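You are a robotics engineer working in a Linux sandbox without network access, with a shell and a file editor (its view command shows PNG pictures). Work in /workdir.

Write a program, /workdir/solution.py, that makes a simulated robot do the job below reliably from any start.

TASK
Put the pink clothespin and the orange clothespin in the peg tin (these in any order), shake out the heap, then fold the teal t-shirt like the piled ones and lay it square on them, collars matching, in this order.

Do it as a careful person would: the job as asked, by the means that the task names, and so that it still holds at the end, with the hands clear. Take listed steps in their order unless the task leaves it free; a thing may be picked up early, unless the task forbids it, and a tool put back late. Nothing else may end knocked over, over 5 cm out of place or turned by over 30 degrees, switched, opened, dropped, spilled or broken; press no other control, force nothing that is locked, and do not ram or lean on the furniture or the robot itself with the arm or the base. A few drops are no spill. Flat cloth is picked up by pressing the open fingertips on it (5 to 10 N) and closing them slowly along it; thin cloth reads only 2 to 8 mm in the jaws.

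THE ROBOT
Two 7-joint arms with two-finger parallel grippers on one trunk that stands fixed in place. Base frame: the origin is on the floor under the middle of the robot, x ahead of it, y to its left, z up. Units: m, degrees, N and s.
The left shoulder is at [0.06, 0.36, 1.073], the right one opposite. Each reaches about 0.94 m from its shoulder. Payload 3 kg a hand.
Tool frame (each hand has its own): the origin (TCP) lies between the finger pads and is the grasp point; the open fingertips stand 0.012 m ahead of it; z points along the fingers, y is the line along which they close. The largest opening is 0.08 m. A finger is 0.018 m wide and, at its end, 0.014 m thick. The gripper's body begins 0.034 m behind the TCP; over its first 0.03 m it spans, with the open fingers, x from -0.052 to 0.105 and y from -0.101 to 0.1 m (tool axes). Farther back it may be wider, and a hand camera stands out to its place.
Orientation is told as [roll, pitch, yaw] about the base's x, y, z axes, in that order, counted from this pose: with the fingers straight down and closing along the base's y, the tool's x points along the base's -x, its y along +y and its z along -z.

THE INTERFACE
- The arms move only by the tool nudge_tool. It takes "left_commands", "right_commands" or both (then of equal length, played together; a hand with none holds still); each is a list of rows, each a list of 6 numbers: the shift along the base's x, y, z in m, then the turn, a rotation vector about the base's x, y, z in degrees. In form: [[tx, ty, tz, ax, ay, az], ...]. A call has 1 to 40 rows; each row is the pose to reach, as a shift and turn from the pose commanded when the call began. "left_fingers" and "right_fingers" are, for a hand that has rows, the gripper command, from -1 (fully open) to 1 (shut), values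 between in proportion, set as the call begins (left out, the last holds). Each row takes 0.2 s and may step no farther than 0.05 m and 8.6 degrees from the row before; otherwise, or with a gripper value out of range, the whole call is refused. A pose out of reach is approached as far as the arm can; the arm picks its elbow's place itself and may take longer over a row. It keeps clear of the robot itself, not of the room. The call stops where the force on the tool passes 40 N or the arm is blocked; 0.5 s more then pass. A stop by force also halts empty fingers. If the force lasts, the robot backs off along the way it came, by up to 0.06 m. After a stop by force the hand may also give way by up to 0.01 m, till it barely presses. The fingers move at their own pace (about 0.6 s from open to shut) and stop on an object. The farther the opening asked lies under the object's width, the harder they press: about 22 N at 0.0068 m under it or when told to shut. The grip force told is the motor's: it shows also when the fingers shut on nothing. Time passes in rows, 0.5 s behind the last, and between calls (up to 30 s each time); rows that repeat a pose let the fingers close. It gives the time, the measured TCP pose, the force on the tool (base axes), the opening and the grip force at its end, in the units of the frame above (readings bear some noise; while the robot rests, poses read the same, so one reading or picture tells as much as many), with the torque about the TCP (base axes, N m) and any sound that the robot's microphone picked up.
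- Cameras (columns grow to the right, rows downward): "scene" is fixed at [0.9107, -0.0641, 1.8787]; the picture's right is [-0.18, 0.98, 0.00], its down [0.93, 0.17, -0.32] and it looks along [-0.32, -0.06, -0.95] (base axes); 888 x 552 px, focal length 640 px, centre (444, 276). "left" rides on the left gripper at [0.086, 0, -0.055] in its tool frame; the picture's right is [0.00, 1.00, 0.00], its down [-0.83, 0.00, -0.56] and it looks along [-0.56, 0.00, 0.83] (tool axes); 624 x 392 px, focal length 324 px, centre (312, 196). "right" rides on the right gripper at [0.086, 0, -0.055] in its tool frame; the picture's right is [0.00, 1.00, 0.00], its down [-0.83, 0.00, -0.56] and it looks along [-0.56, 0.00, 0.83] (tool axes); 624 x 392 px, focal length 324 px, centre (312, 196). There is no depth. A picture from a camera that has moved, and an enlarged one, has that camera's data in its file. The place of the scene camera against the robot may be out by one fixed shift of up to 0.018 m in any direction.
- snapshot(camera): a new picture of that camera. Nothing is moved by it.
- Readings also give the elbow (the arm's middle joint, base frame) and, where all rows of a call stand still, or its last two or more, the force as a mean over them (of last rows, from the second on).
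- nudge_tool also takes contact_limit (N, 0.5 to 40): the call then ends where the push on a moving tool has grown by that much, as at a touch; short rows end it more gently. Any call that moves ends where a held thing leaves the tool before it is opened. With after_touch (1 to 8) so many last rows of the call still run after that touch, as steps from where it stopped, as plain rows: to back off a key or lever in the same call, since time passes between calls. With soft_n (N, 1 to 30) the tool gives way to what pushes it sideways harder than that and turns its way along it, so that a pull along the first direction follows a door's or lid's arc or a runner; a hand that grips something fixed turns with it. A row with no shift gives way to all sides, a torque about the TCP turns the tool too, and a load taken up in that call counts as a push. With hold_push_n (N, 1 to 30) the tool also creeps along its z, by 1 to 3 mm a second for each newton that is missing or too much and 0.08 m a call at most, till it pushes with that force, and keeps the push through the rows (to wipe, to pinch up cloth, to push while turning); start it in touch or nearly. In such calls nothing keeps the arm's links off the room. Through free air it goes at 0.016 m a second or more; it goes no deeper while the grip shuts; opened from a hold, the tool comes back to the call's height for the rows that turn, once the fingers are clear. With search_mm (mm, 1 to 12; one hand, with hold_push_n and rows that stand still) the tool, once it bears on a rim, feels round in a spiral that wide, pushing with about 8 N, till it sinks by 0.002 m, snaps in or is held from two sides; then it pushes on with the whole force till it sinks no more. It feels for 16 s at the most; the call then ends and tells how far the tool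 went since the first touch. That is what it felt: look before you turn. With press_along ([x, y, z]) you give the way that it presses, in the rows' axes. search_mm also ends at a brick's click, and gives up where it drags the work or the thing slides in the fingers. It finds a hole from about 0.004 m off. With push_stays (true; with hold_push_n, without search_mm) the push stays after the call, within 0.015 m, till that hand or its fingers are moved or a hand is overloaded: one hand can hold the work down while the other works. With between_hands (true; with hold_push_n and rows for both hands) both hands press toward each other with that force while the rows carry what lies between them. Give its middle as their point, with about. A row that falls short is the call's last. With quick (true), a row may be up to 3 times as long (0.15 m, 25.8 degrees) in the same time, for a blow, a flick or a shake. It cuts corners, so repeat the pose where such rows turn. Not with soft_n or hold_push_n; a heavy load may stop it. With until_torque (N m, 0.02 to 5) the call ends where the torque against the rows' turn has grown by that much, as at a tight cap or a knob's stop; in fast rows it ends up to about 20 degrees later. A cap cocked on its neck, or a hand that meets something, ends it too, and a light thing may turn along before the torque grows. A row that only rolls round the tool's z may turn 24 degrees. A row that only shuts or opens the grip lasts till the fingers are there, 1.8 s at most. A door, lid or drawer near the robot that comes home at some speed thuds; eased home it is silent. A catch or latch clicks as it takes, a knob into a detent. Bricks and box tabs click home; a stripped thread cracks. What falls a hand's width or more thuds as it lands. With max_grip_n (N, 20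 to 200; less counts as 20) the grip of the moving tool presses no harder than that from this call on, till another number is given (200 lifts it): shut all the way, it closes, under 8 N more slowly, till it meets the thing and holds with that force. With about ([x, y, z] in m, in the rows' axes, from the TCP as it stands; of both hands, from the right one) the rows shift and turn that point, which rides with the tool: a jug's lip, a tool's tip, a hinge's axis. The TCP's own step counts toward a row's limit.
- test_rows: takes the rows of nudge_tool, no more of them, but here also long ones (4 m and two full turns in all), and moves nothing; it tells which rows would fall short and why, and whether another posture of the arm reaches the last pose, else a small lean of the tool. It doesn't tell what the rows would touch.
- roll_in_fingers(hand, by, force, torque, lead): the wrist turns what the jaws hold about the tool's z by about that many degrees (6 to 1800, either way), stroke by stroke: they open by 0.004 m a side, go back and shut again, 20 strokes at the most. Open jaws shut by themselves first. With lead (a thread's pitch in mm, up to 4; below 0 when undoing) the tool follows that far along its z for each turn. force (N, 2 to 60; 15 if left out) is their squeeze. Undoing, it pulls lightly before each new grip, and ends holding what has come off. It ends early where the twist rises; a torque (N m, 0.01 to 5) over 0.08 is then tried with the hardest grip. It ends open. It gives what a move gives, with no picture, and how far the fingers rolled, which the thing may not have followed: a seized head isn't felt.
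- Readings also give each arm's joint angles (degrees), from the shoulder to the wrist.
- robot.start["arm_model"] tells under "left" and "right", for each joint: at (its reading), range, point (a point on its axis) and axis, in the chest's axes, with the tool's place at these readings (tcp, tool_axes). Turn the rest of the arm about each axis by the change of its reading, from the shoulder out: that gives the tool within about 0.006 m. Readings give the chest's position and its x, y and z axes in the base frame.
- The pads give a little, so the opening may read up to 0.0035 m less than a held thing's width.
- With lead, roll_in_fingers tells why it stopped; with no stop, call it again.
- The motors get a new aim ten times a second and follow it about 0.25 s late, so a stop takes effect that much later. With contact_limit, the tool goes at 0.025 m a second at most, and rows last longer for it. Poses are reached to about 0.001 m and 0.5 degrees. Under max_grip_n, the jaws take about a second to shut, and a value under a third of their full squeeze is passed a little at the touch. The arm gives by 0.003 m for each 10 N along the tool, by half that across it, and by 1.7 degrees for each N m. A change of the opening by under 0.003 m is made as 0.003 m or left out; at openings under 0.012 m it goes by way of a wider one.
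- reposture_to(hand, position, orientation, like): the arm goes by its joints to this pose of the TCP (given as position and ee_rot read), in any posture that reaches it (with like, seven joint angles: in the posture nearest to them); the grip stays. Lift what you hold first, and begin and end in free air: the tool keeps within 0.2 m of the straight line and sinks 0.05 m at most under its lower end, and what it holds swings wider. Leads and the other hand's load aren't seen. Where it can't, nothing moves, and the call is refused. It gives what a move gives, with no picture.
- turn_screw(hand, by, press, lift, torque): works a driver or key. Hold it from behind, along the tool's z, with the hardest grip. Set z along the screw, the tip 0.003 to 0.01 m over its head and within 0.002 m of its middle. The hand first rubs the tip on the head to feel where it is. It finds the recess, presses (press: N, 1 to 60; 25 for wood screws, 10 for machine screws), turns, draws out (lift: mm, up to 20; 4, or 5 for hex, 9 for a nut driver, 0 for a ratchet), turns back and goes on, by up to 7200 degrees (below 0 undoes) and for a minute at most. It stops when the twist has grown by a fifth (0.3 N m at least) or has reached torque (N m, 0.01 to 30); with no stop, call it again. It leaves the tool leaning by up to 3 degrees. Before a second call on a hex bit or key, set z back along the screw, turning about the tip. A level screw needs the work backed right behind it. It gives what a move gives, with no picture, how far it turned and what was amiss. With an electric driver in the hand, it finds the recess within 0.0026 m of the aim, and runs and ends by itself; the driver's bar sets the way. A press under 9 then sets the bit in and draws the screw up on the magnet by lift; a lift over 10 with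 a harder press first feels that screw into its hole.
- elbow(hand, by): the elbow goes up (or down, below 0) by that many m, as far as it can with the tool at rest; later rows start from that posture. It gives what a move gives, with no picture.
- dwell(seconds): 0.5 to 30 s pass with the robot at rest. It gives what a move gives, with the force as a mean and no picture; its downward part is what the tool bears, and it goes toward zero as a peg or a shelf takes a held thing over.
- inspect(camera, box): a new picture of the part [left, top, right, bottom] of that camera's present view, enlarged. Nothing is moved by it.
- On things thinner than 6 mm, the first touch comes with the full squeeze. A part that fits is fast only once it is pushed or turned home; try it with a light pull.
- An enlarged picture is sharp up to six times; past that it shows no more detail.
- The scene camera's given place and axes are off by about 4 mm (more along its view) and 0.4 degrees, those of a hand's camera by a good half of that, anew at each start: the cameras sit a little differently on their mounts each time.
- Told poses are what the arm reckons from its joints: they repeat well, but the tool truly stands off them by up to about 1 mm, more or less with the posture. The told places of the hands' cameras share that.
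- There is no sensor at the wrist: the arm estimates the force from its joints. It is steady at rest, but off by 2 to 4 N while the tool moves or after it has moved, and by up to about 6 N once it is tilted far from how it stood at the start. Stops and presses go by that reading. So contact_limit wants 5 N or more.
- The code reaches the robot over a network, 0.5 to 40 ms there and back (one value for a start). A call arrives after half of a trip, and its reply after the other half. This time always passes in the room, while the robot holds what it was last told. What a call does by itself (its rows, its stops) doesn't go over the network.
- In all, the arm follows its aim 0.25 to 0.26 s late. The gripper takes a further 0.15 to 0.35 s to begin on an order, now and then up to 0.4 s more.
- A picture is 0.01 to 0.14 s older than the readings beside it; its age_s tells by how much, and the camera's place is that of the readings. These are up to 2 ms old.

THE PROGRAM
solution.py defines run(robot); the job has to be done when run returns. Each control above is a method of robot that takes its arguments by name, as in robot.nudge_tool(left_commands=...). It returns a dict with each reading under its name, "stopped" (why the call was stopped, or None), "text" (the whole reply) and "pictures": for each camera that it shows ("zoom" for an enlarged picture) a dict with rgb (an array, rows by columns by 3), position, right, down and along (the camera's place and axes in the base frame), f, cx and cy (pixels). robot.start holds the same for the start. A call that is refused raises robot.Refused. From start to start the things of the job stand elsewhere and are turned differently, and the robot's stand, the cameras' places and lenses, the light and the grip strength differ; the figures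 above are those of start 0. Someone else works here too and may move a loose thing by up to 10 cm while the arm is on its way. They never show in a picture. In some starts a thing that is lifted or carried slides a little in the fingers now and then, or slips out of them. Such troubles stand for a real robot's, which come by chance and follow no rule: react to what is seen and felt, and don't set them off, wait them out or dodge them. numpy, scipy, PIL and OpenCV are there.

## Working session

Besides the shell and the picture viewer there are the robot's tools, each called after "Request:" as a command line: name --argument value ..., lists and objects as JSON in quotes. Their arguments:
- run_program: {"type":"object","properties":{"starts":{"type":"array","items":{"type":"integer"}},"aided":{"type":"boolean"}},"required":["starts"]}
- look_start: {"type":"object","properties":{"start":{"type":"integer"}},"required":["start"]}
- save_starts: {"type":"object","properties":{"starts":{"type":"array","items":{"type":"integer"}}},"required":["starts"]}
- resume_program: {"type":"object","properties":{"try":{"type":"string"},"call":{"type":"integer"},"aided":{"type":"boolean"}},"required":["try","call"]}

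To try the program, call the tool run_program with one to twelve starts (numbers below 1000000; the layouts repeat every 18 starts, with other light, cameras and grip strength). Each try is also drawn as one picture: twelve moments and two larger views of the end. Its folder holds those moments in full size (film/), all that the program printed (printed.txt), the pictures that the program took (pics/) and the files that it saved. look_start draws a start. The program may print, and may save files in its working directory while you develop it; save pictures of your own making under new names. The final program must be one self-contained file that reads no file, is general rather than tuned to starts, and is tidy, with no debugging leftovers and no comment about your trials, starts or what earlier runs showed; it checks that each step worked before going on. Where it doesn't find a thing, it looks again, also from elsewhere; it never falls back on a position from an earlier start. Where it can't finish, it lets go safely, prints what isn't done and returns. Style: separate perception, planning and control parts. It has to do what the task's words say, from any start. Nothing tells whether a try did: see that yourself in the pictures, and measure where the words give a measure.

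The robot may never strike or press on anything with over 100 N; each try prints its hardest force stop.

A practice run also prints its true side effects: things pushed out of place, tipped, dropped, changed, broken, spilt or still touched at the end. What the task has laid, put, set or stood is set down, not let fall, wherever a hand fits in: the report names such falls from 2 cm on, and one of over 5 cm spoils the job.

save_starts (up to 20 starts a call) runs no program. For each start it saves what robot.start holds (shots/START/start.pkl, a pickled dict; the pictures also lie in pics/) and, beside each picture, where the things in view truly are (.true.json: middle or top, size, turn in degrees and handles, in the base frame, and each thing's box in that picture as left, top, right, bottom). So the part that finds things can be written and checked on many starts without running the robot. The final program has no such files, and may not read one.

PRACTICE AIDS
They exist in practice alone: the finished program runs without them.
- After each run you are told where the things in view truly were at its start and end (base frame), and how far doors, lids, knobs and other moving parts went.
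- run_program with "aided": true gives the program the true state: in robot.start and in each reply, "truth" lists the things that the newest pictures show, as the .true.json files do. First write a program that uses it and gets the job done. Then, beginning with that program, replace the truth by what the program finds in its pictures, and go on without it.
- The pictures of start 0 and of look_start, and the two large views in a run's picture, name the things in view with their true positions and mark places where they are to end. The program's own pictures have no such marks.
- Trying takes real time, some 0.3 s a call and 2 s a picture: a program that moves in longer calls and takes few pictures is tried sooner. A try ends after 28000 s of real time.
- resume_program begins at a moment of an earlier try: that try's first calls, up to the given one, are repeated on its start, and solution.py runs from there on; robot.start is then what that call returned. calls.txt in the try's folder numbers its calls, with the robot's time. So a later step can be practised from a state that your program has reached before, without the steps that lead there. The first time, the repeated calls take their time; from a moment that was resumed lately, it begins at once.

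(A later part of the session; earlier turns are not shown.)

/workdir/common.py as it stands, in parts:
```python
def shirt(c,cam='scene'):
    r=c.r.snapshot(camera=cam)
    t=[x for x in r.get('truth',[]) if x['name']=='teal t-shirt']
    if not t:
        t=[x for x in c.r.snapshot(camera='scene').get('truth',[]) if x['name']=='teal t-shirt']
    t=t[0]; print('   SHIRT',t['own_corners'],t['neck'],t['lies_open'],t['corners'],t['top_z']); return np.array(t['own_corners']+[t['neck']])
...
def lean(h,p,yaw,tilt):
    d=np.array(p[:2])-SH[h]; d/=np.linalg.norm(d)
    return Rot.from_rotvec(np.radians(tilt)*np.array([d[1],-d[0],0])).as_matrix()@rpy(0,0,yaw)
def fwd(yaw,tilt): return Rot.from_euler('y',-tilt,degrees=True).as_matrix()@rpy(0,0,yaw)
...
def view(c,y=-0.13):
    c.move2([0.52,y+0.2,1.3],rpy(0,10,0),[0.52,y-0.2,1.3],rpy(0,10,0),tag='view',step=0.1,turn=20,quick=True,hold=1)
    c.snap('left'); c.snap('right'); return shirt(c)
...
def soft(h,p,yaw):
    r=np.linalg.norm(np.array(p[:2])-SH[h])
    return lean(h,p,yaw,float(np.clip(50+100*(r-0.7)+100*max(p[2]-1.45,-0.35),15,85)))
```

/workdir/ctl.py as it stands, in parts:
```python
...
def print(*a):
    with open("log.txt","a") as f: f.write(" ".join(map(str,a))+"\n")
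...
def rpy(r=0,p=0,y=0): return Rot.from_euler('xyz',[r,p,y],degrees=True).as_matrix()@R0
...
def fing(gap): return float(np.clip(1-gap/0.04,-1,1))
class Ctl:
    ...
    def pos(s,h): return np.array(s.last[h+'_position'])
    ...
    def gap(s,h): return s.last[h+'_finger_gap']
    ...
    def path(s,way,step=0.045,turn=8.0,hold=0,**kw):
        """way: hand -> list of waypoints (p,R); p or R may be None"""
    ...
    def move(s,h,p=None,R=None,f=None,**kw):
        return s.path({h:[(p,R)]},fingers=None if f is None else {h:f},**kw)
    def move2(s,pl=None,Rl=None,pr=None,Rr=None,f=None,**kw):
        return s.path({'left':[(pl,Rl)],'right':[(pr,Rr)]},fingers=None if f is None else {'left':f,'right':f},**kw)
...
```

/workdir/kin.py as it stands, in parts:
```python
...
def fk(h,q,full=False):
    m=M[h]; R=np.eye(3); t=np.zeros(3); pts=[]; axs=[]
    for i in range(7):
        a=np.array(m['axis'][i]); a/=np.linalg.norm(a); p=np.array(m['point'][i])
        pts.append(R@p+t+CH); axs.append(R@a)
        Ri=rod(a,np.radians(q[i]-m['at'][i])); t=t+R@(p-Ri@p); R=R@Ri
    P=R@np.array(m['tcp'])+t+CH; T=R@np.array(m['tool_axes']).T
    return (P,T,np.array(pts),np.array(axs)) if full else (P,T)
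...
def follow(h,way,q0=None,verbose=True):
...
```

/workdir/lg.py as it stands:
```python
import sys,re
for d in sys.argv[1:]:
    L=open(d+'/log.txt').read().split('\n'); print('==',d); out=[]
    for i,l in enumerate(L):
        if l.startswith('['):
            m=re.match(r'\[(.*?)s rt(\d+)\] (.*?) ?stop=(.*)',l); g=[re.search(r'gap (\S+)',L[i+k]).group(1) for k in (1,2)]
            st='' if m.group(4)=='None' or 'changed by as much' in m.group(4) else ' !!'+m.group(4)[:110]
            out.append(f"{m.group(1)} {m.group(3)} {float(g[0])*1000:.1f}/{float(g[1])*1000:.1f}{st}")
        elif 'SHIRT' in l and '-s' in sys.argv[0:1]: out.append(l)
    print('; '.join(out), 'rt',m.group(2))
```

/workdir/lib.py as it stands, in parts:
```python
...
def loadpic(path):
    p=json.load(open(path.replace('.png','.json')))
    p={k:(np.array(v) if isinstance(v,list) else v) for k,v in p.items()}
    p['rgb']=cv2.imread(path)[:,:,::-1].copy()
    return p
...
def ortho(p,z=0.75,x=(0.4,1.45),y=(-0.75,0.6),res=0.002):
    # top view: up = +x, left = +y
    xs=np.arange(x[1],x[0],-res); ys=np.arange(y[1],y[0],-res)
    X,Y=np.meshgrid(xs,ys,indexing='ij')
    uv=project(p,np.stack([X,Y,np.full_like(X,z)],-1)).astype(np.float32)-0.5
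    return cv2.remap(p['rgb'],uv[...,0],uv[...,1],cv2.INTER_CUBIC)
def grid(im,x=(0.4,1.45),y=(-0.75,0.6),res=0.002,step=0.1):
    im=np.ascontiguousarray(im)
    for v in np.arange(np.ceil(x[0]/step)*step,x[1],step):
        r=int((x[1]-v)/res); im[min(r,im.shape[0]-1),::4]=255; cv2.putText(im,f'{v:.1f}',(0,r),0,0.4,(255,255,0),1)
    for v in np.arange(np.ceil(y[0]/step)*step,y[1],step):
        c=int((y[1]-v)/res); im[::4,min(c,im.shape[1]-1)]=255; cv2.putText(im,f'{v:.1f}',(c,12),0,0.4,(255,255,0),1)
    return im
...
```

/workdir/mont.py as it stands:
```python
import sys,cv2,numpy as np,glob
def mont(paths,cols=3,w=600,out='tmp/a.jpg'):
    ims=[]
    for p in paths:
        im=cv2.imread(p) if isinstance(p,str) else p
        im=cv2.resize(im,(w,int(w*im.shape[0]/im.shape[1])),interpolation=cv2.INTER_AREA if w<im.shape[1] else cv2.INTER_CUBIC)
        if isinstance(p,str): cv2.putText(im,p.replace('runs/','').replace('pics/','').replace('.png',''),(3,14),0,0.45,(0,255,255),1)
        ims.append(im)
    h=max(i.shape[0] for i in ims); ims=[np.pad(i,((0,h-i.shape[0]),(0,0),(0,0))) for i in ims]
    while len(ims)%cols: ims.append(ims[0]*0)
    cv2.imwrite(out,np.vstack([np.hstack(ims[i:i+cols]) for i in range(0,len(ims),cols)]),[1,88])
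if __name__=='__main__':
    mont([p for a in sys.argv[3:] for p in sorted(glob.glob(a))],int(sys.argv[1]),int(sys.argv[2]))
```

View /workdir/tmp/a.jpg

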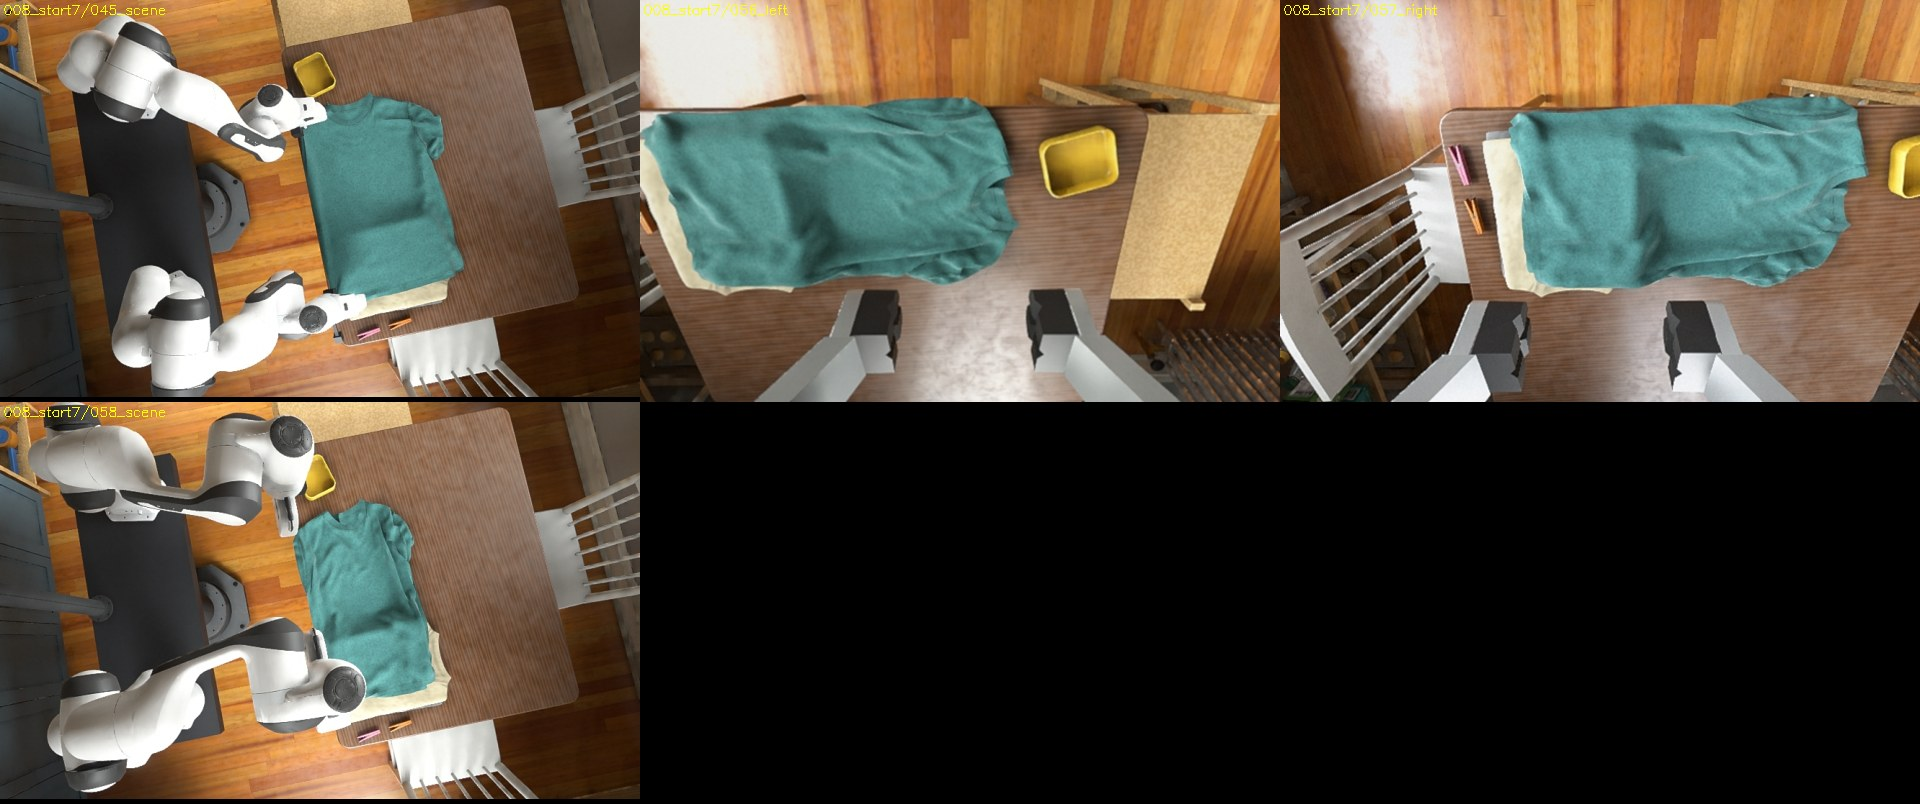

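```bash
cd /workdir; cat > see.py <<'EOF'
import cv2
X0,X1,Y0,Y1,RES=0.45,1.25,-0.70,0.45,0.002
GX,GY=np.meshgrid(np.arange(X1,X0,-RES),np.arange(Y1,Y0,-RES),indexing='ij')
def project(p,X):
    d=np.asarray(X,float)-np.array(p['position']); z=d@np.array(p['along'])
    return np.stack([p['cx']+p['f']*(d@np.array(p['right']))/z,p['cy']+p['f']*(d@np.array(p['down']))/z],-1)
def top(p,z):
    uv=project(p,np.stack([GX,GY,np.zeros_like(GX)+z],-1)).astype(np.float32)-0.5
    return cv2.remap(np.ascontiguousarray(p['rgb']),uv[...,0],uv[...,1],cv2.INTER_LINEAR)
def teal(rgb):
    r,g,b=np.moveaxis(cv2.GaussianBlur(rgb,(0,0),0.8).astype(np.float32),-1,0)
    return (np.minimum(g,b)-r)/(g+b+20)>0.07
def cloth(p,z):
    m=teal(top(p,z)).astype(np.uint8); n,lab,st,_=cv2.connectedComponentsWithStats(m)
    return lab==1+np.argmax(st[1:,4])
EOF
cat > tv.py <<'EOF'
import sys,glob
from lib import *
from mont import mont
z=float(sys.argv[1]); ims=[]
for a in sys.argv[3:]:
  for f in sorted(glob.glob(a)):
    p=loadpic(f); im=grid(ortho(p,z,(0.45,1.2),(-0.68,0.42),0.0015),(0.45,1.2),(-0.68,0.42),0.0015)
    cv2.putText(im,f.replace('runs/','').replace('pics/',''),(40,im.shape[0]-8),0,0.5,(255,255,0),1); ims.append(im[:,:,::-1].copy())
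mont(ims,int(sys.argv[2]),ims[0].shape[1])
EOF
cat > clear.py <<'EOF'
from kin import *
def segs(h,q):
    P,T,pts,axs=fk(h,q,True)
    return [pts[1],pts[3],pts[5],pts[6],P-0.10*T[:,2],P]
def clearance(ql,qr):
    def dense(S): return np.array([a+(b-a)*t for a,b in zip(S,S[1:]) for t in np.linspace(0,1,8)])
    A,B=dense(segs('left',ql)),dense(segs('right',qr)); D=np.linalg.norm(A[:,None]-B[None],axis=2); i,j=np.unravel_index(D.argmin(),D.shape)
    return round(D.min(),3),i//8,j//8
EOF
grep -A2 '70.4s' runs/008_start7/log.txt; grep '^d ' runs/008_start7/log.txt
cat > t.py <<'EOF'
from clear import *
exec(open('common.py').read())
ql=[-10,-40,0,100,0,60,-60]
for tl in (0,15,30):
  for tr in (15,30,45):
    pl=[0.59,-0.17,0.765]; pr=[0.845,-0.17,0.765]
    ql=follow('left',[(pl,lean('left',pl,0,tl))],verbose=False); qr=follow('right',[(pr,lean('right',pr,0,tr))],verbose=False)
    print(tl,tr,clearance(ql,qr),np.round(fk('left',ql)[0]-pl,3),np.round(fk('right',qr)[0]-pr,3),np.round(segs('right',qr),2).tolist()[1:4],np.round(segs('left',ql),2).tolist()[1:4])
EOF
python3 t.py
```

```text
[70.4s rt344] goto stop=None
     l [0.559, 0.1222, 0.7946] [14.0, -6.4, -90.9] F [0.4, -3.1, 0.7] gap 0.003 q [56.7, 32.1, -23.7, 129.4, 59.0, 10.4, -109.5]
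     r [0.5599, -0.4666, 0.8249] [-14.6, 2.9, 89.8] F [0.7, 1.8, -0.3] gap 0.0027 q [-18.6, 19.2, 4.3, 143.6, -12.2, 2.4, -92.9]
d 0.5876
0 15 (np.float64(0.134), np.int64(2), np.int64(1)) [-0.  0.  0.] [-0. -0.  0.] [[0.38, -0.29, 1.13], [0.71, -0.21, 0.94], [0.82, -0.18, 0.86]] [[0.3, 0.15, 1.16], [0.53, -0.1, 0.97], [0.59, -0.17, 0.87]]
0 30 (np.float64(0.101), np.int64(2), np.int64(1)) [-0.  0.  0.] [-0. -0.  0.] [[0.37, -0.3, 1.14], [0.67, -0.22, 0.9], [0.8, -0.18, 0.85]] [[0.3, 0.15, 1.16], [0.53, -0.1, 0.97], [0.59, -0.17, 0.87]]
0 45 (np.float64(0.076), np.int64(2), np.int64(1)) [-0.  0.  0.] [-0. -0.  0.] [[0.37, -0.29, 1.13], [0.65, -0.23, 0.85], [0.78, -0.19, 0.84]] [[0.3, 0.15, 1.16], [0.53, -0.1, 0.97], [0.59, -0.17, 0.87]]
15 15 (np.float64(0.157), np.int64(2), np.int64(1)) [-0.  0.  0.] [-0. -0.  0.] [[0.38, -0.29, 1.13], [0.71, -0.21, 0.94], [0.82, -0.18, 0.86]] [[0.29, 0.16, 1.19], [0.5, -0.07, 0.94], [0.57, -0.15, 0.86]]
15 30 (np.float64(0.123), np.int64(2), np.int64(1)) [-0.  0.  0.] [-0. -0.  0.] [[0.37, -0.3, 1.14], [0.67, -0.22, 0.9], [0.8, -0.18, 0.85]] [[0.29, 0.16, 1.19], [0.5, -0.07, 0.94], [0.57, -0.15, 0.86]]
15 45 (np.float64(0.099), np.int64(2), np.int64(1)) [-0.  0.  0.] [-0. -0.  0.] [[0.37, -0.29, 1.13], [0.65, -0.23, 0.85], [0.78, -0.19, 0.84]] [[0.29, 0.16, 1.19], [0.5, -0.07, 0.94], [0.57, -0.15, 0.86]]
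30 15 (np.float64(0.181), np.int64(2), np.int64(1)) [-0.  0.  0.] [-0. -0.  0.] [[0.38, -0.29, 1.13], [0.71, -0.21, 0.94], [0.82, -0.18, 0.86]] [[0.28, 0.15, 1.19], [0.47, -0.04, 0.9], [0.55, -0.13, 0.85]]
30 30 (np.float64(0.148), np.int64(2), np.int64(1)) [-0.  0.  0.] [-0. -0.  0.] [[0.37, -0.3, 1.14], [0.67, -0.22, 0.9], [0.8, -0.18, 0.85]] [[0.28, 0.15, 1.19], [0.47, -0.04, 0.9], [0.55, -0.13, 0.85]]
30 45 (np.float64(0.115), np.int64(4), np.int64(1)) [-0.  0.  0.] [-0. -0.  0.] [[0.37, -0.29, 1.13], [0.65, -0.23, 0.85], [0.78, -0.19, 0.84]] [[0.28, 0.15, 1.19], [0.47, -0.04, 0.9], [0.55, -0.13, 0.85]]
```

```bash
cd /workdir; cat > t.py <<'EOF'
from clear import *
exec(open('common.py').read())
print(M['left']['range'],M['right']['range'])
pl=[0.60,-0.17,0.765]; pr=[0.86,-0.17,0.765]
ql0=[56.7, 32.1, -23.7, 129.4, 59.0, 10.4, -109.5]; qr0=[-18.6, 19.2, 4.3, 143.6, -12.2, 2.4, -92.9]
for yl,tl in ((0,20),(-30,20),(-45,20)):
  for yr,tr in ((150,20),(170,20),(180,20),(0,20)):
    Rl=rpy(0,0,yl)@Rot.from_euler('y',tl,degrees=True).as_matrix(); Rr=rpy(0,0,yr)@Rot.from_euler('y',-tr if abs(yr)>90 else tr,degrees=True).as_matrix()
    ql=follow('left',[(pl,Rl)],verbose=False); qr=follow('right',[([0.7,-0.3,0.9],lean('right',pr,yr/2,15)),(pr,Rr)],verbose=False)
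    print(yl,yr,np.round(Rl[:,2],2),np.round(Rr[:,2],2),clearance(ql,qr)[0],np.round(fk('left',ql)[0]-pl,3),np.round(fk('right',qr)[0]-pr,3),ql.round(),qr.round())
EOF
python3 t.py
```

```text
[[-164.0, 164.0], [-99.0, 99.0], [-164.0, 164.0], [6.0, 174.0], [-164.0, 164.0], [-33.0, 179.0], [-209.0, 119.0]] [[-164.0, 164.0], [-99.0, 99.0], [-164.0, 164.0], [6.0, 174.0], [-164.0, 164.0], [-33.0, 179.0], [-209.0, 119.0]]
0 150 [-0.34  0.   -0.94] [-0.3   0.17 -0.94] 0.153 [-0.006  0.006  0.001] [-0.061 -0.015  0.006] [38. 84. 13. 25. -0. 86. 41.] [   6.   79.   12.   34.   -0.   80. -140.]
0 170 [-0.34  0.   -0.94] [-0.34  0.06 -0.94] 0.138 [-0.006  0.006  0.001] [-0.071 -0.017  0.008] [38. 84. 13. 25. -0. 86. 41.] [  10.   83.    7.   24.   -0.   87. -158.]
0 180 [-0.34  0.   -0.94] [-0.34  0.   -0.94] 0.127 [-0.006  0.006  0.001] [-0.071 -0.016  0.008] [38. 84. 13. 25. -0. 86. 41.] [  12.   86.    4.   18.   -0.   89. -167.]
0 0 [-0.34  0.   -0.94] [-0.34  0.   -0.94] 0.129 [-0.006  0.006  0.001] [-0.074 -0.018  0.008] [38. 84. 13. 25. -0. 86. 41.] [11. 86.  4. 19.  0. 90. 12.]
-30 150 [-0.3   0.17 -0.94] [-0.3   0.17 -0.94] 0.141 [-0.016  0.015  0.002] [-0.061 -0.015  0.006] [42. 83.  5. 25. -0. 90. 13.] [   6.   79.   12.   34.   -0.   80. -140.]
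-30 170 [-0.3   0.17 -0.94] [-0.34  0.06 -0.94] 0.124 [-0.016  0.015  0.002] [-0.071 -0.017  0.008] [42. 83.  5. 25. -0. 90. 13.] [  10.   83.    7.   24.   -0.   87. -158.]
-30 180 [-0.3   0.17 -0.94] [-0.34  0.   -0.94] 0.114 [-0.016  0.015  0.002] [-0.071 -0.016  0.008] [42. 83.  5. 25. -0. 90. 13.] [  12.   86.    4.   18.   -0.   89. -167.]
-30 0 [-0.3   0.17 -0.94] [-0.34  0.   -0.94] 0.115 [-0.016  0.015  0.002] [-0.074 -0.018  0.008] [42. 83.  5. 25. -0. 90. 13.] [11. 86.  4. 19.  0. 90. 12.]
-45 150 [-0.24  0.24 -0.94] [-0.3   0.17 -0.94] 0.132 [-0.018  0.018  0.003] [-0.061 -0.015  0.006] [44. 84.  2. 22. -2. 92. -0.] [   6.   79.   12.   34.   -0.   80. -140.]
-45 170 [-0.24  0.24 -0.94] [-0.34  0.06 -0.94] 0.114 [-0.018  0.018  0.003] [-0.071 -0.017  0.008] [44. 84.  2. 22. -2. 92. -0.] [  10.   83.    7.   24.   -0.   87. -158.]
-45 180 [-0.24  0.24 -0.94] [-0.34  0.   -0.94] 0.104 [-0.018  0.018  0.003] [-0.071 -0.016  0.008] [44. 84.  2. 22. -2. 92. -0.] [  12.   86.    4.   18.   -0.   89. -167.]
-45 0 [-0.24  0.24 -0.94] [-0.34  0.   -0.94] 0.105 [-0.018  0.018  0.003] [-0.074 -0.018  0.008] [44. 84.  2. 22. -2. 92. -0.] [11. 86.  4. 19.  0. 90. 12.]
```

```bash
cd /workdir; cat > t.py <<'EOF'
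from clear import *
exec(open('common.py').read())
pl=[0.60,-0.17,0.765]; pr=[0.86,-0.17,0.765]
for yl,tl in ((0,20),(-30,20),(-45,20)):
  for yr,tr in ((160,15),(180,15),(180,20)):
    Rl=rpy(0,0,yl)@Rot.from_euler('y',-tl,degrees=True).as_matrix(); Rr=rpy(0,0,yr)@Rot.from_euler('y',tr if abs(yr)>90 else -tr,degrees=True).as_matrix()
    ql=follow('left',[(pl,Rl)],verbose=False); qr=follow('right',[([0.7,-0.3,0.9],lean('right',pr,yr/2,15)),(pr,Rr)],verbose=False)
    print(yl,yr,np.round(Rl[:,2],2),np.round(Rr[:,2],2),clearance(ql,qr)[0],np.round(fk('left',ql)[0]-pl,3),np.round(fk('right',qr)[0]-pr,3),ql.round(),qr.round())
EOF
python3 t.py
```

```text
0 160 [ 0.34  0.   -0.94] [ 0.24 -0.09 -0.97] 0.153 [-0.  0.  0.] [-0. -0.  0.] [ 46.  56.   0.  81. -29.  31.  69.] [   9.   73.   10.   50.  -24.   46. -134.]
0 180 [ 0.34  0.   -0.94] [ 0.26 -0.   -0.97] 0.158 [-0.  0.  0.] [-0. -0.  0.] [ 46.  56.   0.  81. -29.  31.  69.] [   5.   72.   15.   55.  -25.   42. -155.]
0 180 [ 0.34  0.   -0.94] [ 0.34 -0.   -0.94] 0.154 [-0.  0.  0.] [-0. -0.  0.] [ 46.  56.   0.  81. -29.  31.  69.] [   5.   69.   13.   61.  -28.   33. -151.]
-30 160 [ 0.3  -0.17 -0.94] [ 0.24 -0.09 -0.97] 0.159 [-0.  0.  0.] [-0. -0.  0.] [ 40.  55.   4.  87. -23.  20.  32.] [   9.   73.   10.   50.  -24.   46. -134.]
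-30 180 [ 0.3  -0.17 -0.94] [ 0.26 -0.   -0.97] 0.165 [-0.  0.  0.] [-0. -0.  0.] [ 40.  55.   4.  87. -23.  20.  32.] [   5.   72.   15.   55.  -25.   42. -155.]
-30 180 [ 0.3  -0.17 -0.94] [ 0.34 -0.   -0.94] 0.159 [-0.  0.  0.] [-0. -0.  0.] [ 40.  55.   4.  87. -23.  20.  32.] [   5.   69.   13.   61.  -28.   33. -151.]
-45 160 [ 0.24 -0.24 -0.94] [ 0.24 -0.09 -0.97] 0.16 [-0.  0.  0.] [-0. -0.  0.] [ 36.  56.   9.  87. -18.  18.  11.] [   9.   73.   10.   50.  -24.   46. -134.]
-45 180 [ 0.24 -0.24 -0.94] [ 0.26 -0.   -0.97] 0.167 [-0.  0.  0.] [-0. -0.  0.] [ 36.  56.   9.  87. -18.  18.  11.] [   5.   72.   15.   55.  -25.   42. -155.]
-45 180 [ 0.24 -0.24 -0.94] [ 0.34 -0.   -0.94] 0.159 [-0.  0.  0.] [-0. -0.  0.] [ 36.  56.   9.  87. -18.  18.  11.] [   5.   69.   13.   61.  -28.   33. -151.]
```

```bash
cd /workdir; cat > exp.py <<'EOF'
def pin2(c,P,R,gap=0.03):
    c.path({h:[(np.array(P[h])+[0,0,0.10],R[h]),(np.array(P[h])+[0,0,0.035],R[h])] for h in P},fingers={h:fing(gap) for h in P},tag='above')
    for h in P: c.move(h,np.array(P[h])+[0,0,0.006],contact_limit=6,tag='touch')
    c.path({h:[(None,None)] for h in P},fingers={h:1 for h in P},tag='close')
def run(robot):
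    c=Ctl(robot)
    l,r=c.pos('left'),c.pos('right')
    c.move2([0.565,l[1],0.775],None,[0.58,r[1],0.812],None,tag='lower')
    c.move2(f=fing(0.035),tag='open')
    c.move2([0.55,l[1],0.88],None,[0.56,r[1],0.91],None,tag='up')
    K=view(c)
    hem=(K[0]+K[1])[:2]/2; n=K[4][:2]; v=(n-hem)/np.linalg.norm(n-hem); u=np.array([-v[1],v[0]])
    P={'left':np.r_[n+0.143*u-0.04*v,0.75],'right':np.r_[hem+0.143*u+0.012*v,0.789]}; print(P)
    pin2(c,P,{'left':fwd(-90,15),'right':fwd(90,15)})
    yl,yr=P['left'][1]-0.005,P['right'][1]+0.005
    def both(x,h):
        a=np.array([x,yl,0.75+h]); b=np.array([x,yr,0.785+h]); return (a,soft('left',a,-90)),(b,soft('right',b,90))
    def goto(*L,hold=0,**k):
        c.path({'left':[both(*w)[0] for w in L],'right':[both(*w)[1] for w in L]},hold=hold,tag='goto',**k)
    goto((0.66,0.15),(0.70,0.35),(0.58,0.53))
    a,b=both(0.58,0.53)
    c.move2(a[0]+[0,0.04,0],None,b[0]-[0,0.04,0],None,contact_limit=5,tag='taut')
    d=c.pos('left')[1]-c.pos('right')[1]-0.006; yr=yl-d; print('d',d); shirt(c)
    goto((0.58,0.50),(0.74,0.33),(0.86,0.30),step=0.035); shirt(c)
    goto((0.59,0.03),(0.58,0.025),step=0.035); shirt(c)
    c.move2(f=fing(0.035),tag='open')
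    goto((0.56,0.12))
    view(c)
EOF
cat ctl.py common.py exp.py > solution.py; python3 mock.py 7 '[[56.7, 32.1, -23.7, 129.4, 59.0, 10.4, -109.5],[-18.6, 19.2, 4.3, 143.6, -12.2, 2.4, -92.9]]'
```

```text
call 4 left short 0.000 dq 39 [0.52 0.07 1.3 ] [ 91.  21. -79.  73.  24. 111.  18.]
call 15 left short 0.000 dq 40 [0.52 0.07 1.3 ] [ 91.  22. -81.  73.  25. 112.  17.]
time 23.1
```

Request:
resume_program --try "runs/008_start7" --call 36 --aided true

```text
start 7: the program ran to its end; ended at 103 s after 24 calls; force stops 0; side effects: none; picture: runs/009_start7/film.png
truly, at the start (base frame, m): pink clothespin middle [0.642, -0.59, 0.758], turned -80.0 degrees; peg tin inside top [0.639, 0.294, 0.754], turned -74.0 degrees; orange clothespin middle [0.75, -0.579, 0.758], turned -81.0 degrees; teal t-shirt middle [0.724, 0.005, 0.791], its own corners (two of the hem, then the upper outer ends) [[0.629, -0.008, 0.759], [0.732, 0.027, 0.751], [0.638, -0.102, 0.758], [0.649, 0.069, 0.751]], the middle of its top edge [0.83, -0.029, 0.754], 12% lying open; folded beige t-shirt middle [0.762, -0.393, 0.779], turned -88.0 degrees; folded grey t-shirt middle [0.769, -0.4, 0.759], turned -91.0 degrees
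truly, at the end (base frame, m): pink clothespin middle [0.642, -0.59, 0.758], turned -80.0 degrees; peg tin inside top [0.639, 0.294, 0.754], turned -74.0 degrees; orange clothespin middle [0.75, -0.579, 0.758], turned -81.0 degrees; teal t-shirt middle [0.761, -0.122, 0.764], its own corners (two of the hem, then the upper outer ends) [[0.559, -0.491, 0.752], [0.989, -0.445, 0.764], [0.996, 0.069, 0.751], [0.661, 0.03, 0.751]], the middle of its top edge [0.739, 0.177, 0.752], 84% lying open
```

```bash
cd /workdir; ls runs/009_start7 runs/009_start7/pics; cat runs/009_start7/log.txt | cut -c1-230; cat runs/009_start7/printed.txt | head
```

```text
runs/009_start7:
calls.txt
film
film.png
log.txt
pics
printed.txt
solution.py

runs/009_start7/pics:
048_scene.json
048_scene.png
054_left.json
054_left.png
055_right.json
055_right.png
056_scene.json
056_scene.png
065_scene.json
065_scene.png
067_scene.json
067_scene.png
069_scene.json
069_scene.png
073_left.json
073_left.png
074_right.json
074_right.png
075_scene.json
075_scene.png
[71.2s rt7] lower stop=None
     l [0.5649, 0.1225, 0.775] [13.8, -6.3, -90.9] F [0.4, -2.7, 0.9] gap 0.003 q [53.3, 35.3, -20.4, 126.8, 61.3, 9.4, -112.1]
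     r [0.5797, -0.4656, 0.8127] [-14.6, 2.9, 89.8] F [-0.6, 2.4, 1.0] gap 0.0027 q [-17.0, 23.0, 3.4, 139.5, -12.5, 2.8, -91.9]
[72.3s rt15] open stop=None
     l [0.5659, 0.123, 0.7749] [13.8, -6.3, -90.9] F [0.3, -0.7, 0.9] gap 0.035 q [53.2, 35.4, -20.4, 126.7, 61.2, 9.5, -112.1]
     r [0.5802, -0.4666, 0.8123] [-14.5, 3.2, 89.5] F [-0.7, 0.1, -0.3] gap 0.0348 q [-16.2, 23.1, 2.5, 139.3, -12.7, 2.9, -91.3]
[74.2s rt22] up stop=None
     l [0.551, 0.1229, 0.8795] [13.8, -6.3, -90.9] F [-0.1, -0.4, -0.2] gap 0.035 q [72.6, 20.2, -42.2, 136.1, 40.3, 17.3, -93.6]
     r [0.5614, -0.4664, 0.9104] [-14.5, 3.1, 89.5] F [0.4, -0.1, 0.2] gap 0.0348 q [-24.4, 5.5, 11.8, 144.7, -4.1, 15.1, -98.7]
[76.3s rt24] view stop=None
     l [0.521, 0.0704, 1.3003] [-0.1, 10.0, -0.3] F [-0.1, -1.0, -0.9] gap 0.035 q [91.2, 22.9, -81.6, 72.5, 26.3, 112.5, 16.3]
     r [0.5208, -0.3298, 1.3009] [0.0, 10.1, -0.2] F [0.2, 1.2, -0.6] gap 0.0348 q [-21.7, -8.6, 22.3, 91.8, 3.5, 106.2, 1.1]
   SHIRT [[0.556, -0.49, 0.754], [0.989, -0.445, 0.764], [0.996, 0.069, 0.751], [0.662, 0.03, 0.751]] [0.739, 0.177, 0.752] 0.83 [[1.03, 0.077, 0.758], [0.552, 0.132, 0.768], [0.556, -0.49, 0.754], [0.994, -0.451, 0.753]] 0.802
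{'left': array([0.59826911, 0.12963105, 0.75      ]), 'right': array([ 0.62906989, -0.46293905,  0.789     ])}
[80.5s rt38] above stop=None
     l [0.5995, 0.1303, 0.7849] [14.8, 0.3, -90.2] F [-0.4, -0.5, 0.6] gap 0.03 q [56.6, 38.0, -27.4, 124.0, 40.2, 11.9, -92.9]
     r [0.6297, -0.4624, 0.8241] [-14.8, 0.3, 89.6] F [0.5, -0.3, 0.7] gap 0.0297 q [-22.3, 26.5, 10.4, 130.3, -9.6, 9.2, -94.1]
[82.0s rt49] touch stop=stopped in row 1 (left hand): the force on the tool changed by as much as was asked; the commanded pose now lies on the row's line, as far along as the tool got
     l [0.5996, 0.1298, 0.7721] [14.7, 0.3, -90.2] F [-0.8, -1.1, 1.6] gap 0.03 q [54.8, 39.5, -25.4, 123.1, 40.7, 10.8, -93.4]
     r [0.6297, -0.4624, 0.8241] [-14.8, 0.3, 89.6] F [0.6, -0.6, 0.8] gap 0.0297 q [-22.3, 26.5, 10.3, 130.3, -9.6, 9.2, -94.1]
[83.5s rt62] touch stop=stopped in row 1 (right hand): the force on the tool changed by as much as was asked; the commanded pose now lies on the row's line, as far along as the tool got
     l [0.5993, 0.13, 0.7725] [14.8, 0.3, -90.1] F [-1.5, 1.0, 1.5] gap 0.03 q [54.8, 39.4, -25.4, 123.2, 40.7, 10.7, -93.4]
     r [0.6302, -0.4628, 0.8114] [-14.7, 0.3, 89.6] F [0.5, -0.6, 2.6] gap 0.0295 q [-21.7, 28.4, 9.5, 129.7, -10.3, 8.0, -93.6]
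[84.8s rt73] close stop=None
     l [0.5992, 0.13, 0.7725] [14.8, 0.3, -90.1] F [-1.6, 0.9, 0.6] gap 0.0 q [54.8, 39.4, -25.4, 123.3, 40.7, 10.6, -93.4]
     r [0.6299, -0.4628, 0.8104] [-14.7, 0.3, 89.7] F [1.2, -0.5, -0.6] gap 0.0 q [-21.6, 28.5, 9.5, 129.7, -10.3, 7.9, -93.6]
[88.2s rt83] goto stop=None
     l [0.5804, 0.1248, 1.2806] [18.5, -8.2, -91.3] F [-1.0, -1.4, 0.2] gap 0.0 q [69.9, -13.6, -40.2, 105.2, -11.4, 65.3, -58.0]
     r [0.58, -0.4576, 1.3138] [-19.1, 3.5, 89.7] F [0.8, 0.7, -0.9] gap 0.0 q [-24.3, -16.4, 11.4, 106.2, 4.3, 70.5, -103.9]
[90.3s rt86] taut stop=None
     l [0.5805, 0.1651, 1.2796] [18.4, -8.2, -91.3] F [0.1, -0.5, 0.3] gap 0.0 q [69.7, -17.8, -42.2, 107.8, -13.8, 65.7, -59.7]
     r [0.5797, -0.4977, 1.3145] [-19.0, 3.5, 89.7] F [0.9, -0.4, 0.1] gap 0.0 q [-25.4, -14.5, 8.4, 104.4, 4.5, 70.7, -107.8]
d 0.6567999999999999
   SHIRT [[0.559, -0.491, 0.752], [0.989, -0.445, 0.764], [0.996, 0.069, 0.751], [0.662, 0.03, 0.751]] [0.739, 0.177, 0.752] 0.84 [[1.03, 0.077, 0.758], [0.552, 0.132, 0.767], [0.559, -0.491, 0.752], [0.994, -0.451, 0.753]] 0.803
[94.2s rt91] goto stop=None
     l [0.8597, 0.1245, 1.0517] [27.5, -7.9, -92.0] F [-0.9, -0.6, -0.6] gap 0.0 q [39.9, 46.9, -36.1, 68.9, 35.0, 44.6, -89.7]
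     r [0.8594, -0.5322, 1.0846] [-26.4, 5.5, 88.6] F [-1.2, -0.9, 0.8] gap 0.0 q [-18.1, 37.1, 8.4, 72.2, -7.0, 44.2, -98.6]
   SHIRT [[0.559, -0.491, 0.752], [0.989, -0.445, 0.764], [0.996, 0.069, 0.751], [0.662, 0.03, 0.751]] [0.739, 0.177, 0.752] 0.84 [[1.03, 0.077, 0.758], [0.552, 0.132, 0.767], [0.559, -0.491, 0.752], [0.994, -0.451, 0.753]] 0.803
[98.0s rt105] goto stop=None
     l [0.5806, 0.1243, 0.775] [13.8, -6.0, -90.5] F [0.4, -0.2, 0.5] gap 0.0 q [48.8, 35.6, -17.7, 125.4, 53.0, 8.9, -105.9]
     r [0.5801, -0.5314, 0.8095] [-14.3, 4.4, 89.7] F [-0.5, -1.2, -0.1] gap 0.0 q [-24.2, 25.2, 4.0, 136.1, -11.5, 3.9, -99.7]
   SHIRT [[0.559, -0.491, 0.752], [0.989, -0.445, 0.764], [0.996, 0.069, 0.751], [0.662, 0.03, 0.751]] [0.739, 0.177, 0.752] 0.84 [[1.03, 0.077, 0.758], [0.55, 0.132, 0.763], [0.559, -0.491, 0.752], [0.994, -0.451, 0.753]] 0.803
[99.3s rt119] open stop=None
     l [0.5806, 0.1242, 0.775] [13.8, -6.0, -90.5] F [0.5, -0.1, 0.6] gap 0.035 q [48.8, 35.6, -17.7, 125.4, 53.0, 8.9, -105.9]
     r [0.5801, -0.5316, 0.8093] [-14.3, 4.4, 89.7] F [-0.6, -1.3, -0.3] gap 0.035 q [-24.2, 25.2, 4.0, 136.1, -11.5, 3.9, -99.7]
[100.6s rt128] goto stop=None
     l [0.5599, 0.1246, 0.8704] [13.8, -6.0, -90.5] F [-0.4, 0.0, 0.2] gap 0.035 q [65.4, 21.1, -35.7, 134.7, 37.6, 16.0, -91.9]
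     r [0.5595, -0.5314, 0.9041] [-14.5, 5.0, 89.7] F [0.2, -0.2, -0.1] gap 0.035 q [-30.7, 8.6, 11.1, 142.0, -5.4, 14.4, -105.3]
[102.7s rt130] view stop=None
     l [0.52, 0.07, 1.3] [0.1, 9.7, 0.1] F [-0.5, -0.6, -0.1] gap 0.035 q [86.1, 14.5, -67.5, 73.9, 17.2, 109.2, 22.6]
     r [0.5197, -0.3297, 1.2989] [-0.3, 9.9, 0.1] F [0.6, 1.0, -1.2] gap 0.035 q [-22.8, -9.2, 23.4, 92.6, 3.4, 105.8, 0.6]
   SHIRT [[0.559, -0.491, 0.752], [0.989, -0.445, 0.764], [0.996, 0.069, 0.751], [0.661, 0.03, 0.751]] [0.739, 0.177, 0.752] 0.84 [[1.03, 0.077, 0.758], [0.543, 0.129, 0.761], [0.559, -0.491, 0.752], [0.994, -0.451, 0.753]] 0.803
```

View /workdir/runs/009_start7/film.png

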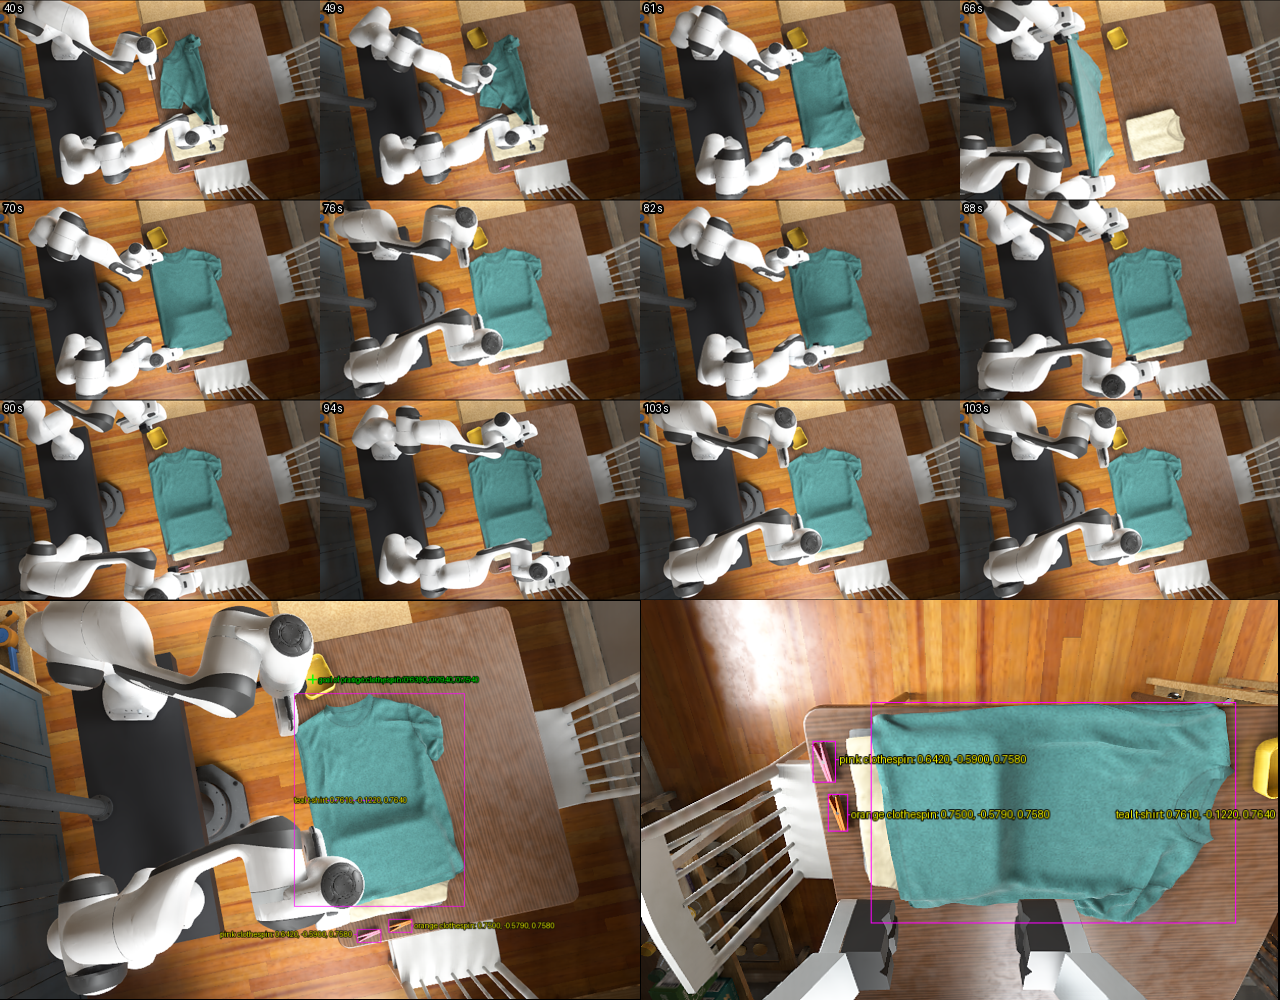

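```bash
cd /workdir; python3 tv.py 0.755 2 'runs/009_start7/pics/05[45]*.png'; python3 - <<'EOF'
s=open('/workdir/exp.py').read()
s=s.replace("{'left':fwd(-90,15),'right':fwd(90,15)}","{'left':rpy(0,0,-90),'right':rpy(0,0,90)}")
s=s.replace("""for h in P},tag='close')\n""","""for h in P},tag='close')
    assert all(c.gap(h)>0.001 for h in P)\n""")
s=s.replace("""    K=view(c)\n""","""    K=shirt(c)\n""")
open('/workdir/exp.py','w').write(s)
EOF
cat ctl.py common.py exp.py > solution.py; python3 mock.py 7 '[[56.7, 32.1, -23.7, 129.4, 59.0, 10.4, -109.5],[-18.6, 19.2, 4.3, 143.6, -12.2, 2.4, -92.9]]'
```

```text
call 14 left short 0.000 dq 37 [0.52 0.07 1.3 ] [ 92.  28. -88.  72.  31. 115.  13.]
time 19.6
```

View /workdir/tmp/a.jpg

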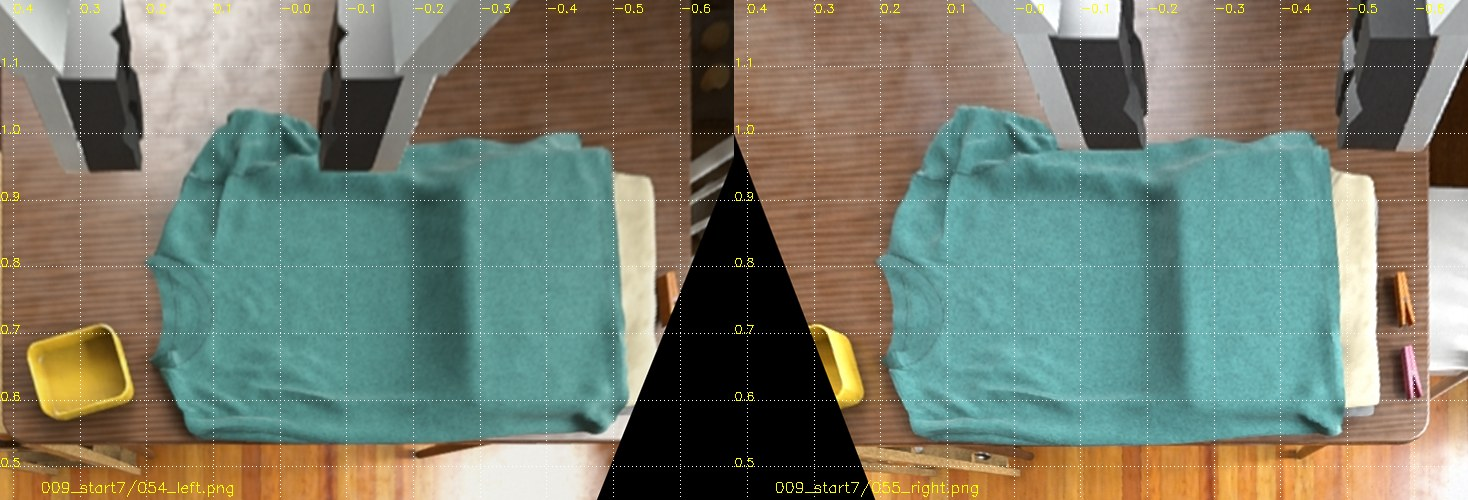

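Request:
resume_program --try "runs/008_start7" --call 36 --aided true

```text
start 7: the program ran to its end; ended at 102 s after 21 calls; force stops 0; side effects: none; picture: runs/010_start7/film.png
truly, at the start (base frame, m): pink clothespin middle [0.642, -0.59, 0.758], turned -80.0 degrees; peg tin inside top [0.639, 0.294, 0.754], turned -74.0 degrees; orange clothespin middle [0.75, -0.579, 0.758], turned -81.0 degrees; teal t-shirt middle [0.724, 0.005, 0.791], its own corners (two of the hem, then the upper outer ends) [[0.629, -0.008, 0.759], [0.732, 0.027, 0.751], [0.638, -0.102, 0.758], [0.649, 0.069, 0.751]], the middle of its top edge [0.83, -0.029, 0.754], 12% lying open; folded beige t-shirt middle [0.762, -0.393, 0.779], turned -88.0 degrees; folded grey t-shirt middle [0.769, -0.4, 0.759], turned -91.0 degrees
truly, at the end (base frame, m): pink clothespin middle [0.642, -0.59, 0.758], turned -80.0 degrees; peg tin inside top [0.639, 0.294, 0.754], turned -74.0 degrees; orange clothespin middle [0.75, -0.579, 0.758], turned -81.0 degrees; teal t-shirt middle [0.701, -0.148, 0.771], its own corners (two of the hem, then the upper outer ends) [[0.662, -0.514, 0.791], [0.667, -0.453, 0.791], [0.627, -0.018, 0.751], [0.754, 0.009, 0.765]], the middle of its top edge [0.704, 0.16, 0.752], 50% lying open
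```

```bash
cd /workdir; python3 lg.py runs/010_start7; grep -E 'SHIRT|^d |array' runs/010_start7/log.txt | cut -c1-150; grep -A2 touch runs/010_start7/log.txt | cut -c1-100; cat runs/010_start7/calls.txt | tail -12; python3 tv.py 0.76 2 'runs/010_start7/pics/*left.png' 'runs/010_start7/pics/*right.png'; cp tmp/a.jpg tmp/b.jpg; python3 mont.py 3 600 'runs/010_start7/pics/*scene.png'
```

```text
== runs/010_start7
71.2 lower 3.0/2.7; 72.3 open 35.0/34.8; 74.2 up 35.0/34.8; 76.3 above 30.0/29.7; 78.0 touch 30.0/29.7; 79.8 touch 30.0/29.7; 85.4 close 4.0/2.2; 88.7 goto 3.5/2.0; 91.2 taut 3.5/2.0; 94.3 goto 3.5/2.0; 97.3 goto 3.5/2.0; 98.5 open 35.5/35.0; 99.7 goto 35.5/35.0; 101.7 view 35.5/35.0 rt 221
   SHIRT [[0.556, -0.49, 0.754], [0.989, -0.445, 0.764], [0.996, 0.069, 0.751], [0.662, 0.03, 0.751]] [0.739, 0.177, 0.752] 0.83 [[1.03, 0.077, 0.758]
{'left': array([0.59826911, 0.12963105, 0.75      ]), 'right': array([ 0.62906989, -0.46293905,  0.789     ])}
d 0.6496
   SHIRT [[0.57, -0.483, 1.218], [0.548, -0.426, 0.927], [0.637, 0.026, 0.803], [0.559, 0.042, 1.093]] [0.61, 0.187, 1.129] 0.16 [[0.601, 0.205, 1.061
   SHIRT [[0.837, -0.514, 0.994], [0.668, -0.453, 0.792], [0.646, -0.003, 0.751], [0.813, 0.009, 0.871]] [0.881, 0.145, 0.901] 0.39 [[0.65, 0.007, 0.7
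   SHIRT [[0.661, -0.514, 0.791], [0.667, -0.453, 0.791], [0.629, -0.006, 0.751], [0.755, 0.014, 0.767]] [0.717, 0.172, 0.752] 0.5 [[0.811, 0.157, 0.7
   SHIRT [[0.662, -0.514, 0.791], [0.667, -0.453, 0.791], [0.627, -0.018, 0.751], [0.754, 0.009, 0.765]] [0.704, 0.16, 0.752] 0.5 [[0.81, 0.148, 0.758
[78.0s rt62] touch stop=stopped in row 1 (left hand): the force on the tool changed by as much as wa
     l [0.5991, 0.1302, 0.766] [-0.1, 0.2, -90.2] F [-0.6, 0.8, 2.8] gap 0.03 q [58.1, 43.6, -33.7, 
     r [0.6292, -0.4619, 0.8251] [0.2, 0.3, 89.9] F [1.0, -0.3, 0.1] gap 0.0297 q [-20.3, 27.9, 9.8,
[79.8s rt79] touch stop=stopped in row 1 (right hand): the force on the tool changed by as much as w
     l [0.5987, 0.1303, 0.7665] [-0.1, 0.2, -90.2] F [-0.2, 0.8, 1.9] gap 0.03 q [58.2, 43.5, -33.7,
     r [0.6292, -0.4625, 0.8052] [0.1, 0.3, 89.9] F [0.6, -0.4, 2.5] gap 0.0297 q [-19.9, 30.4, 9.3,
46 91.2 s nudge_tool
47 91.2 s snapshot
48 94.3 s nudge_tool
49 94.4 s snapshot
50 97.3 s nudge_tool
51 97.4 s snapshot
52 98.5 s nudge_tool
53 99.7 s nudge_tool
54 101.7 s nudge_tool
55 101.7 s snapshot
56 101.7 s snapshot
57 101.8 s snapshot
```

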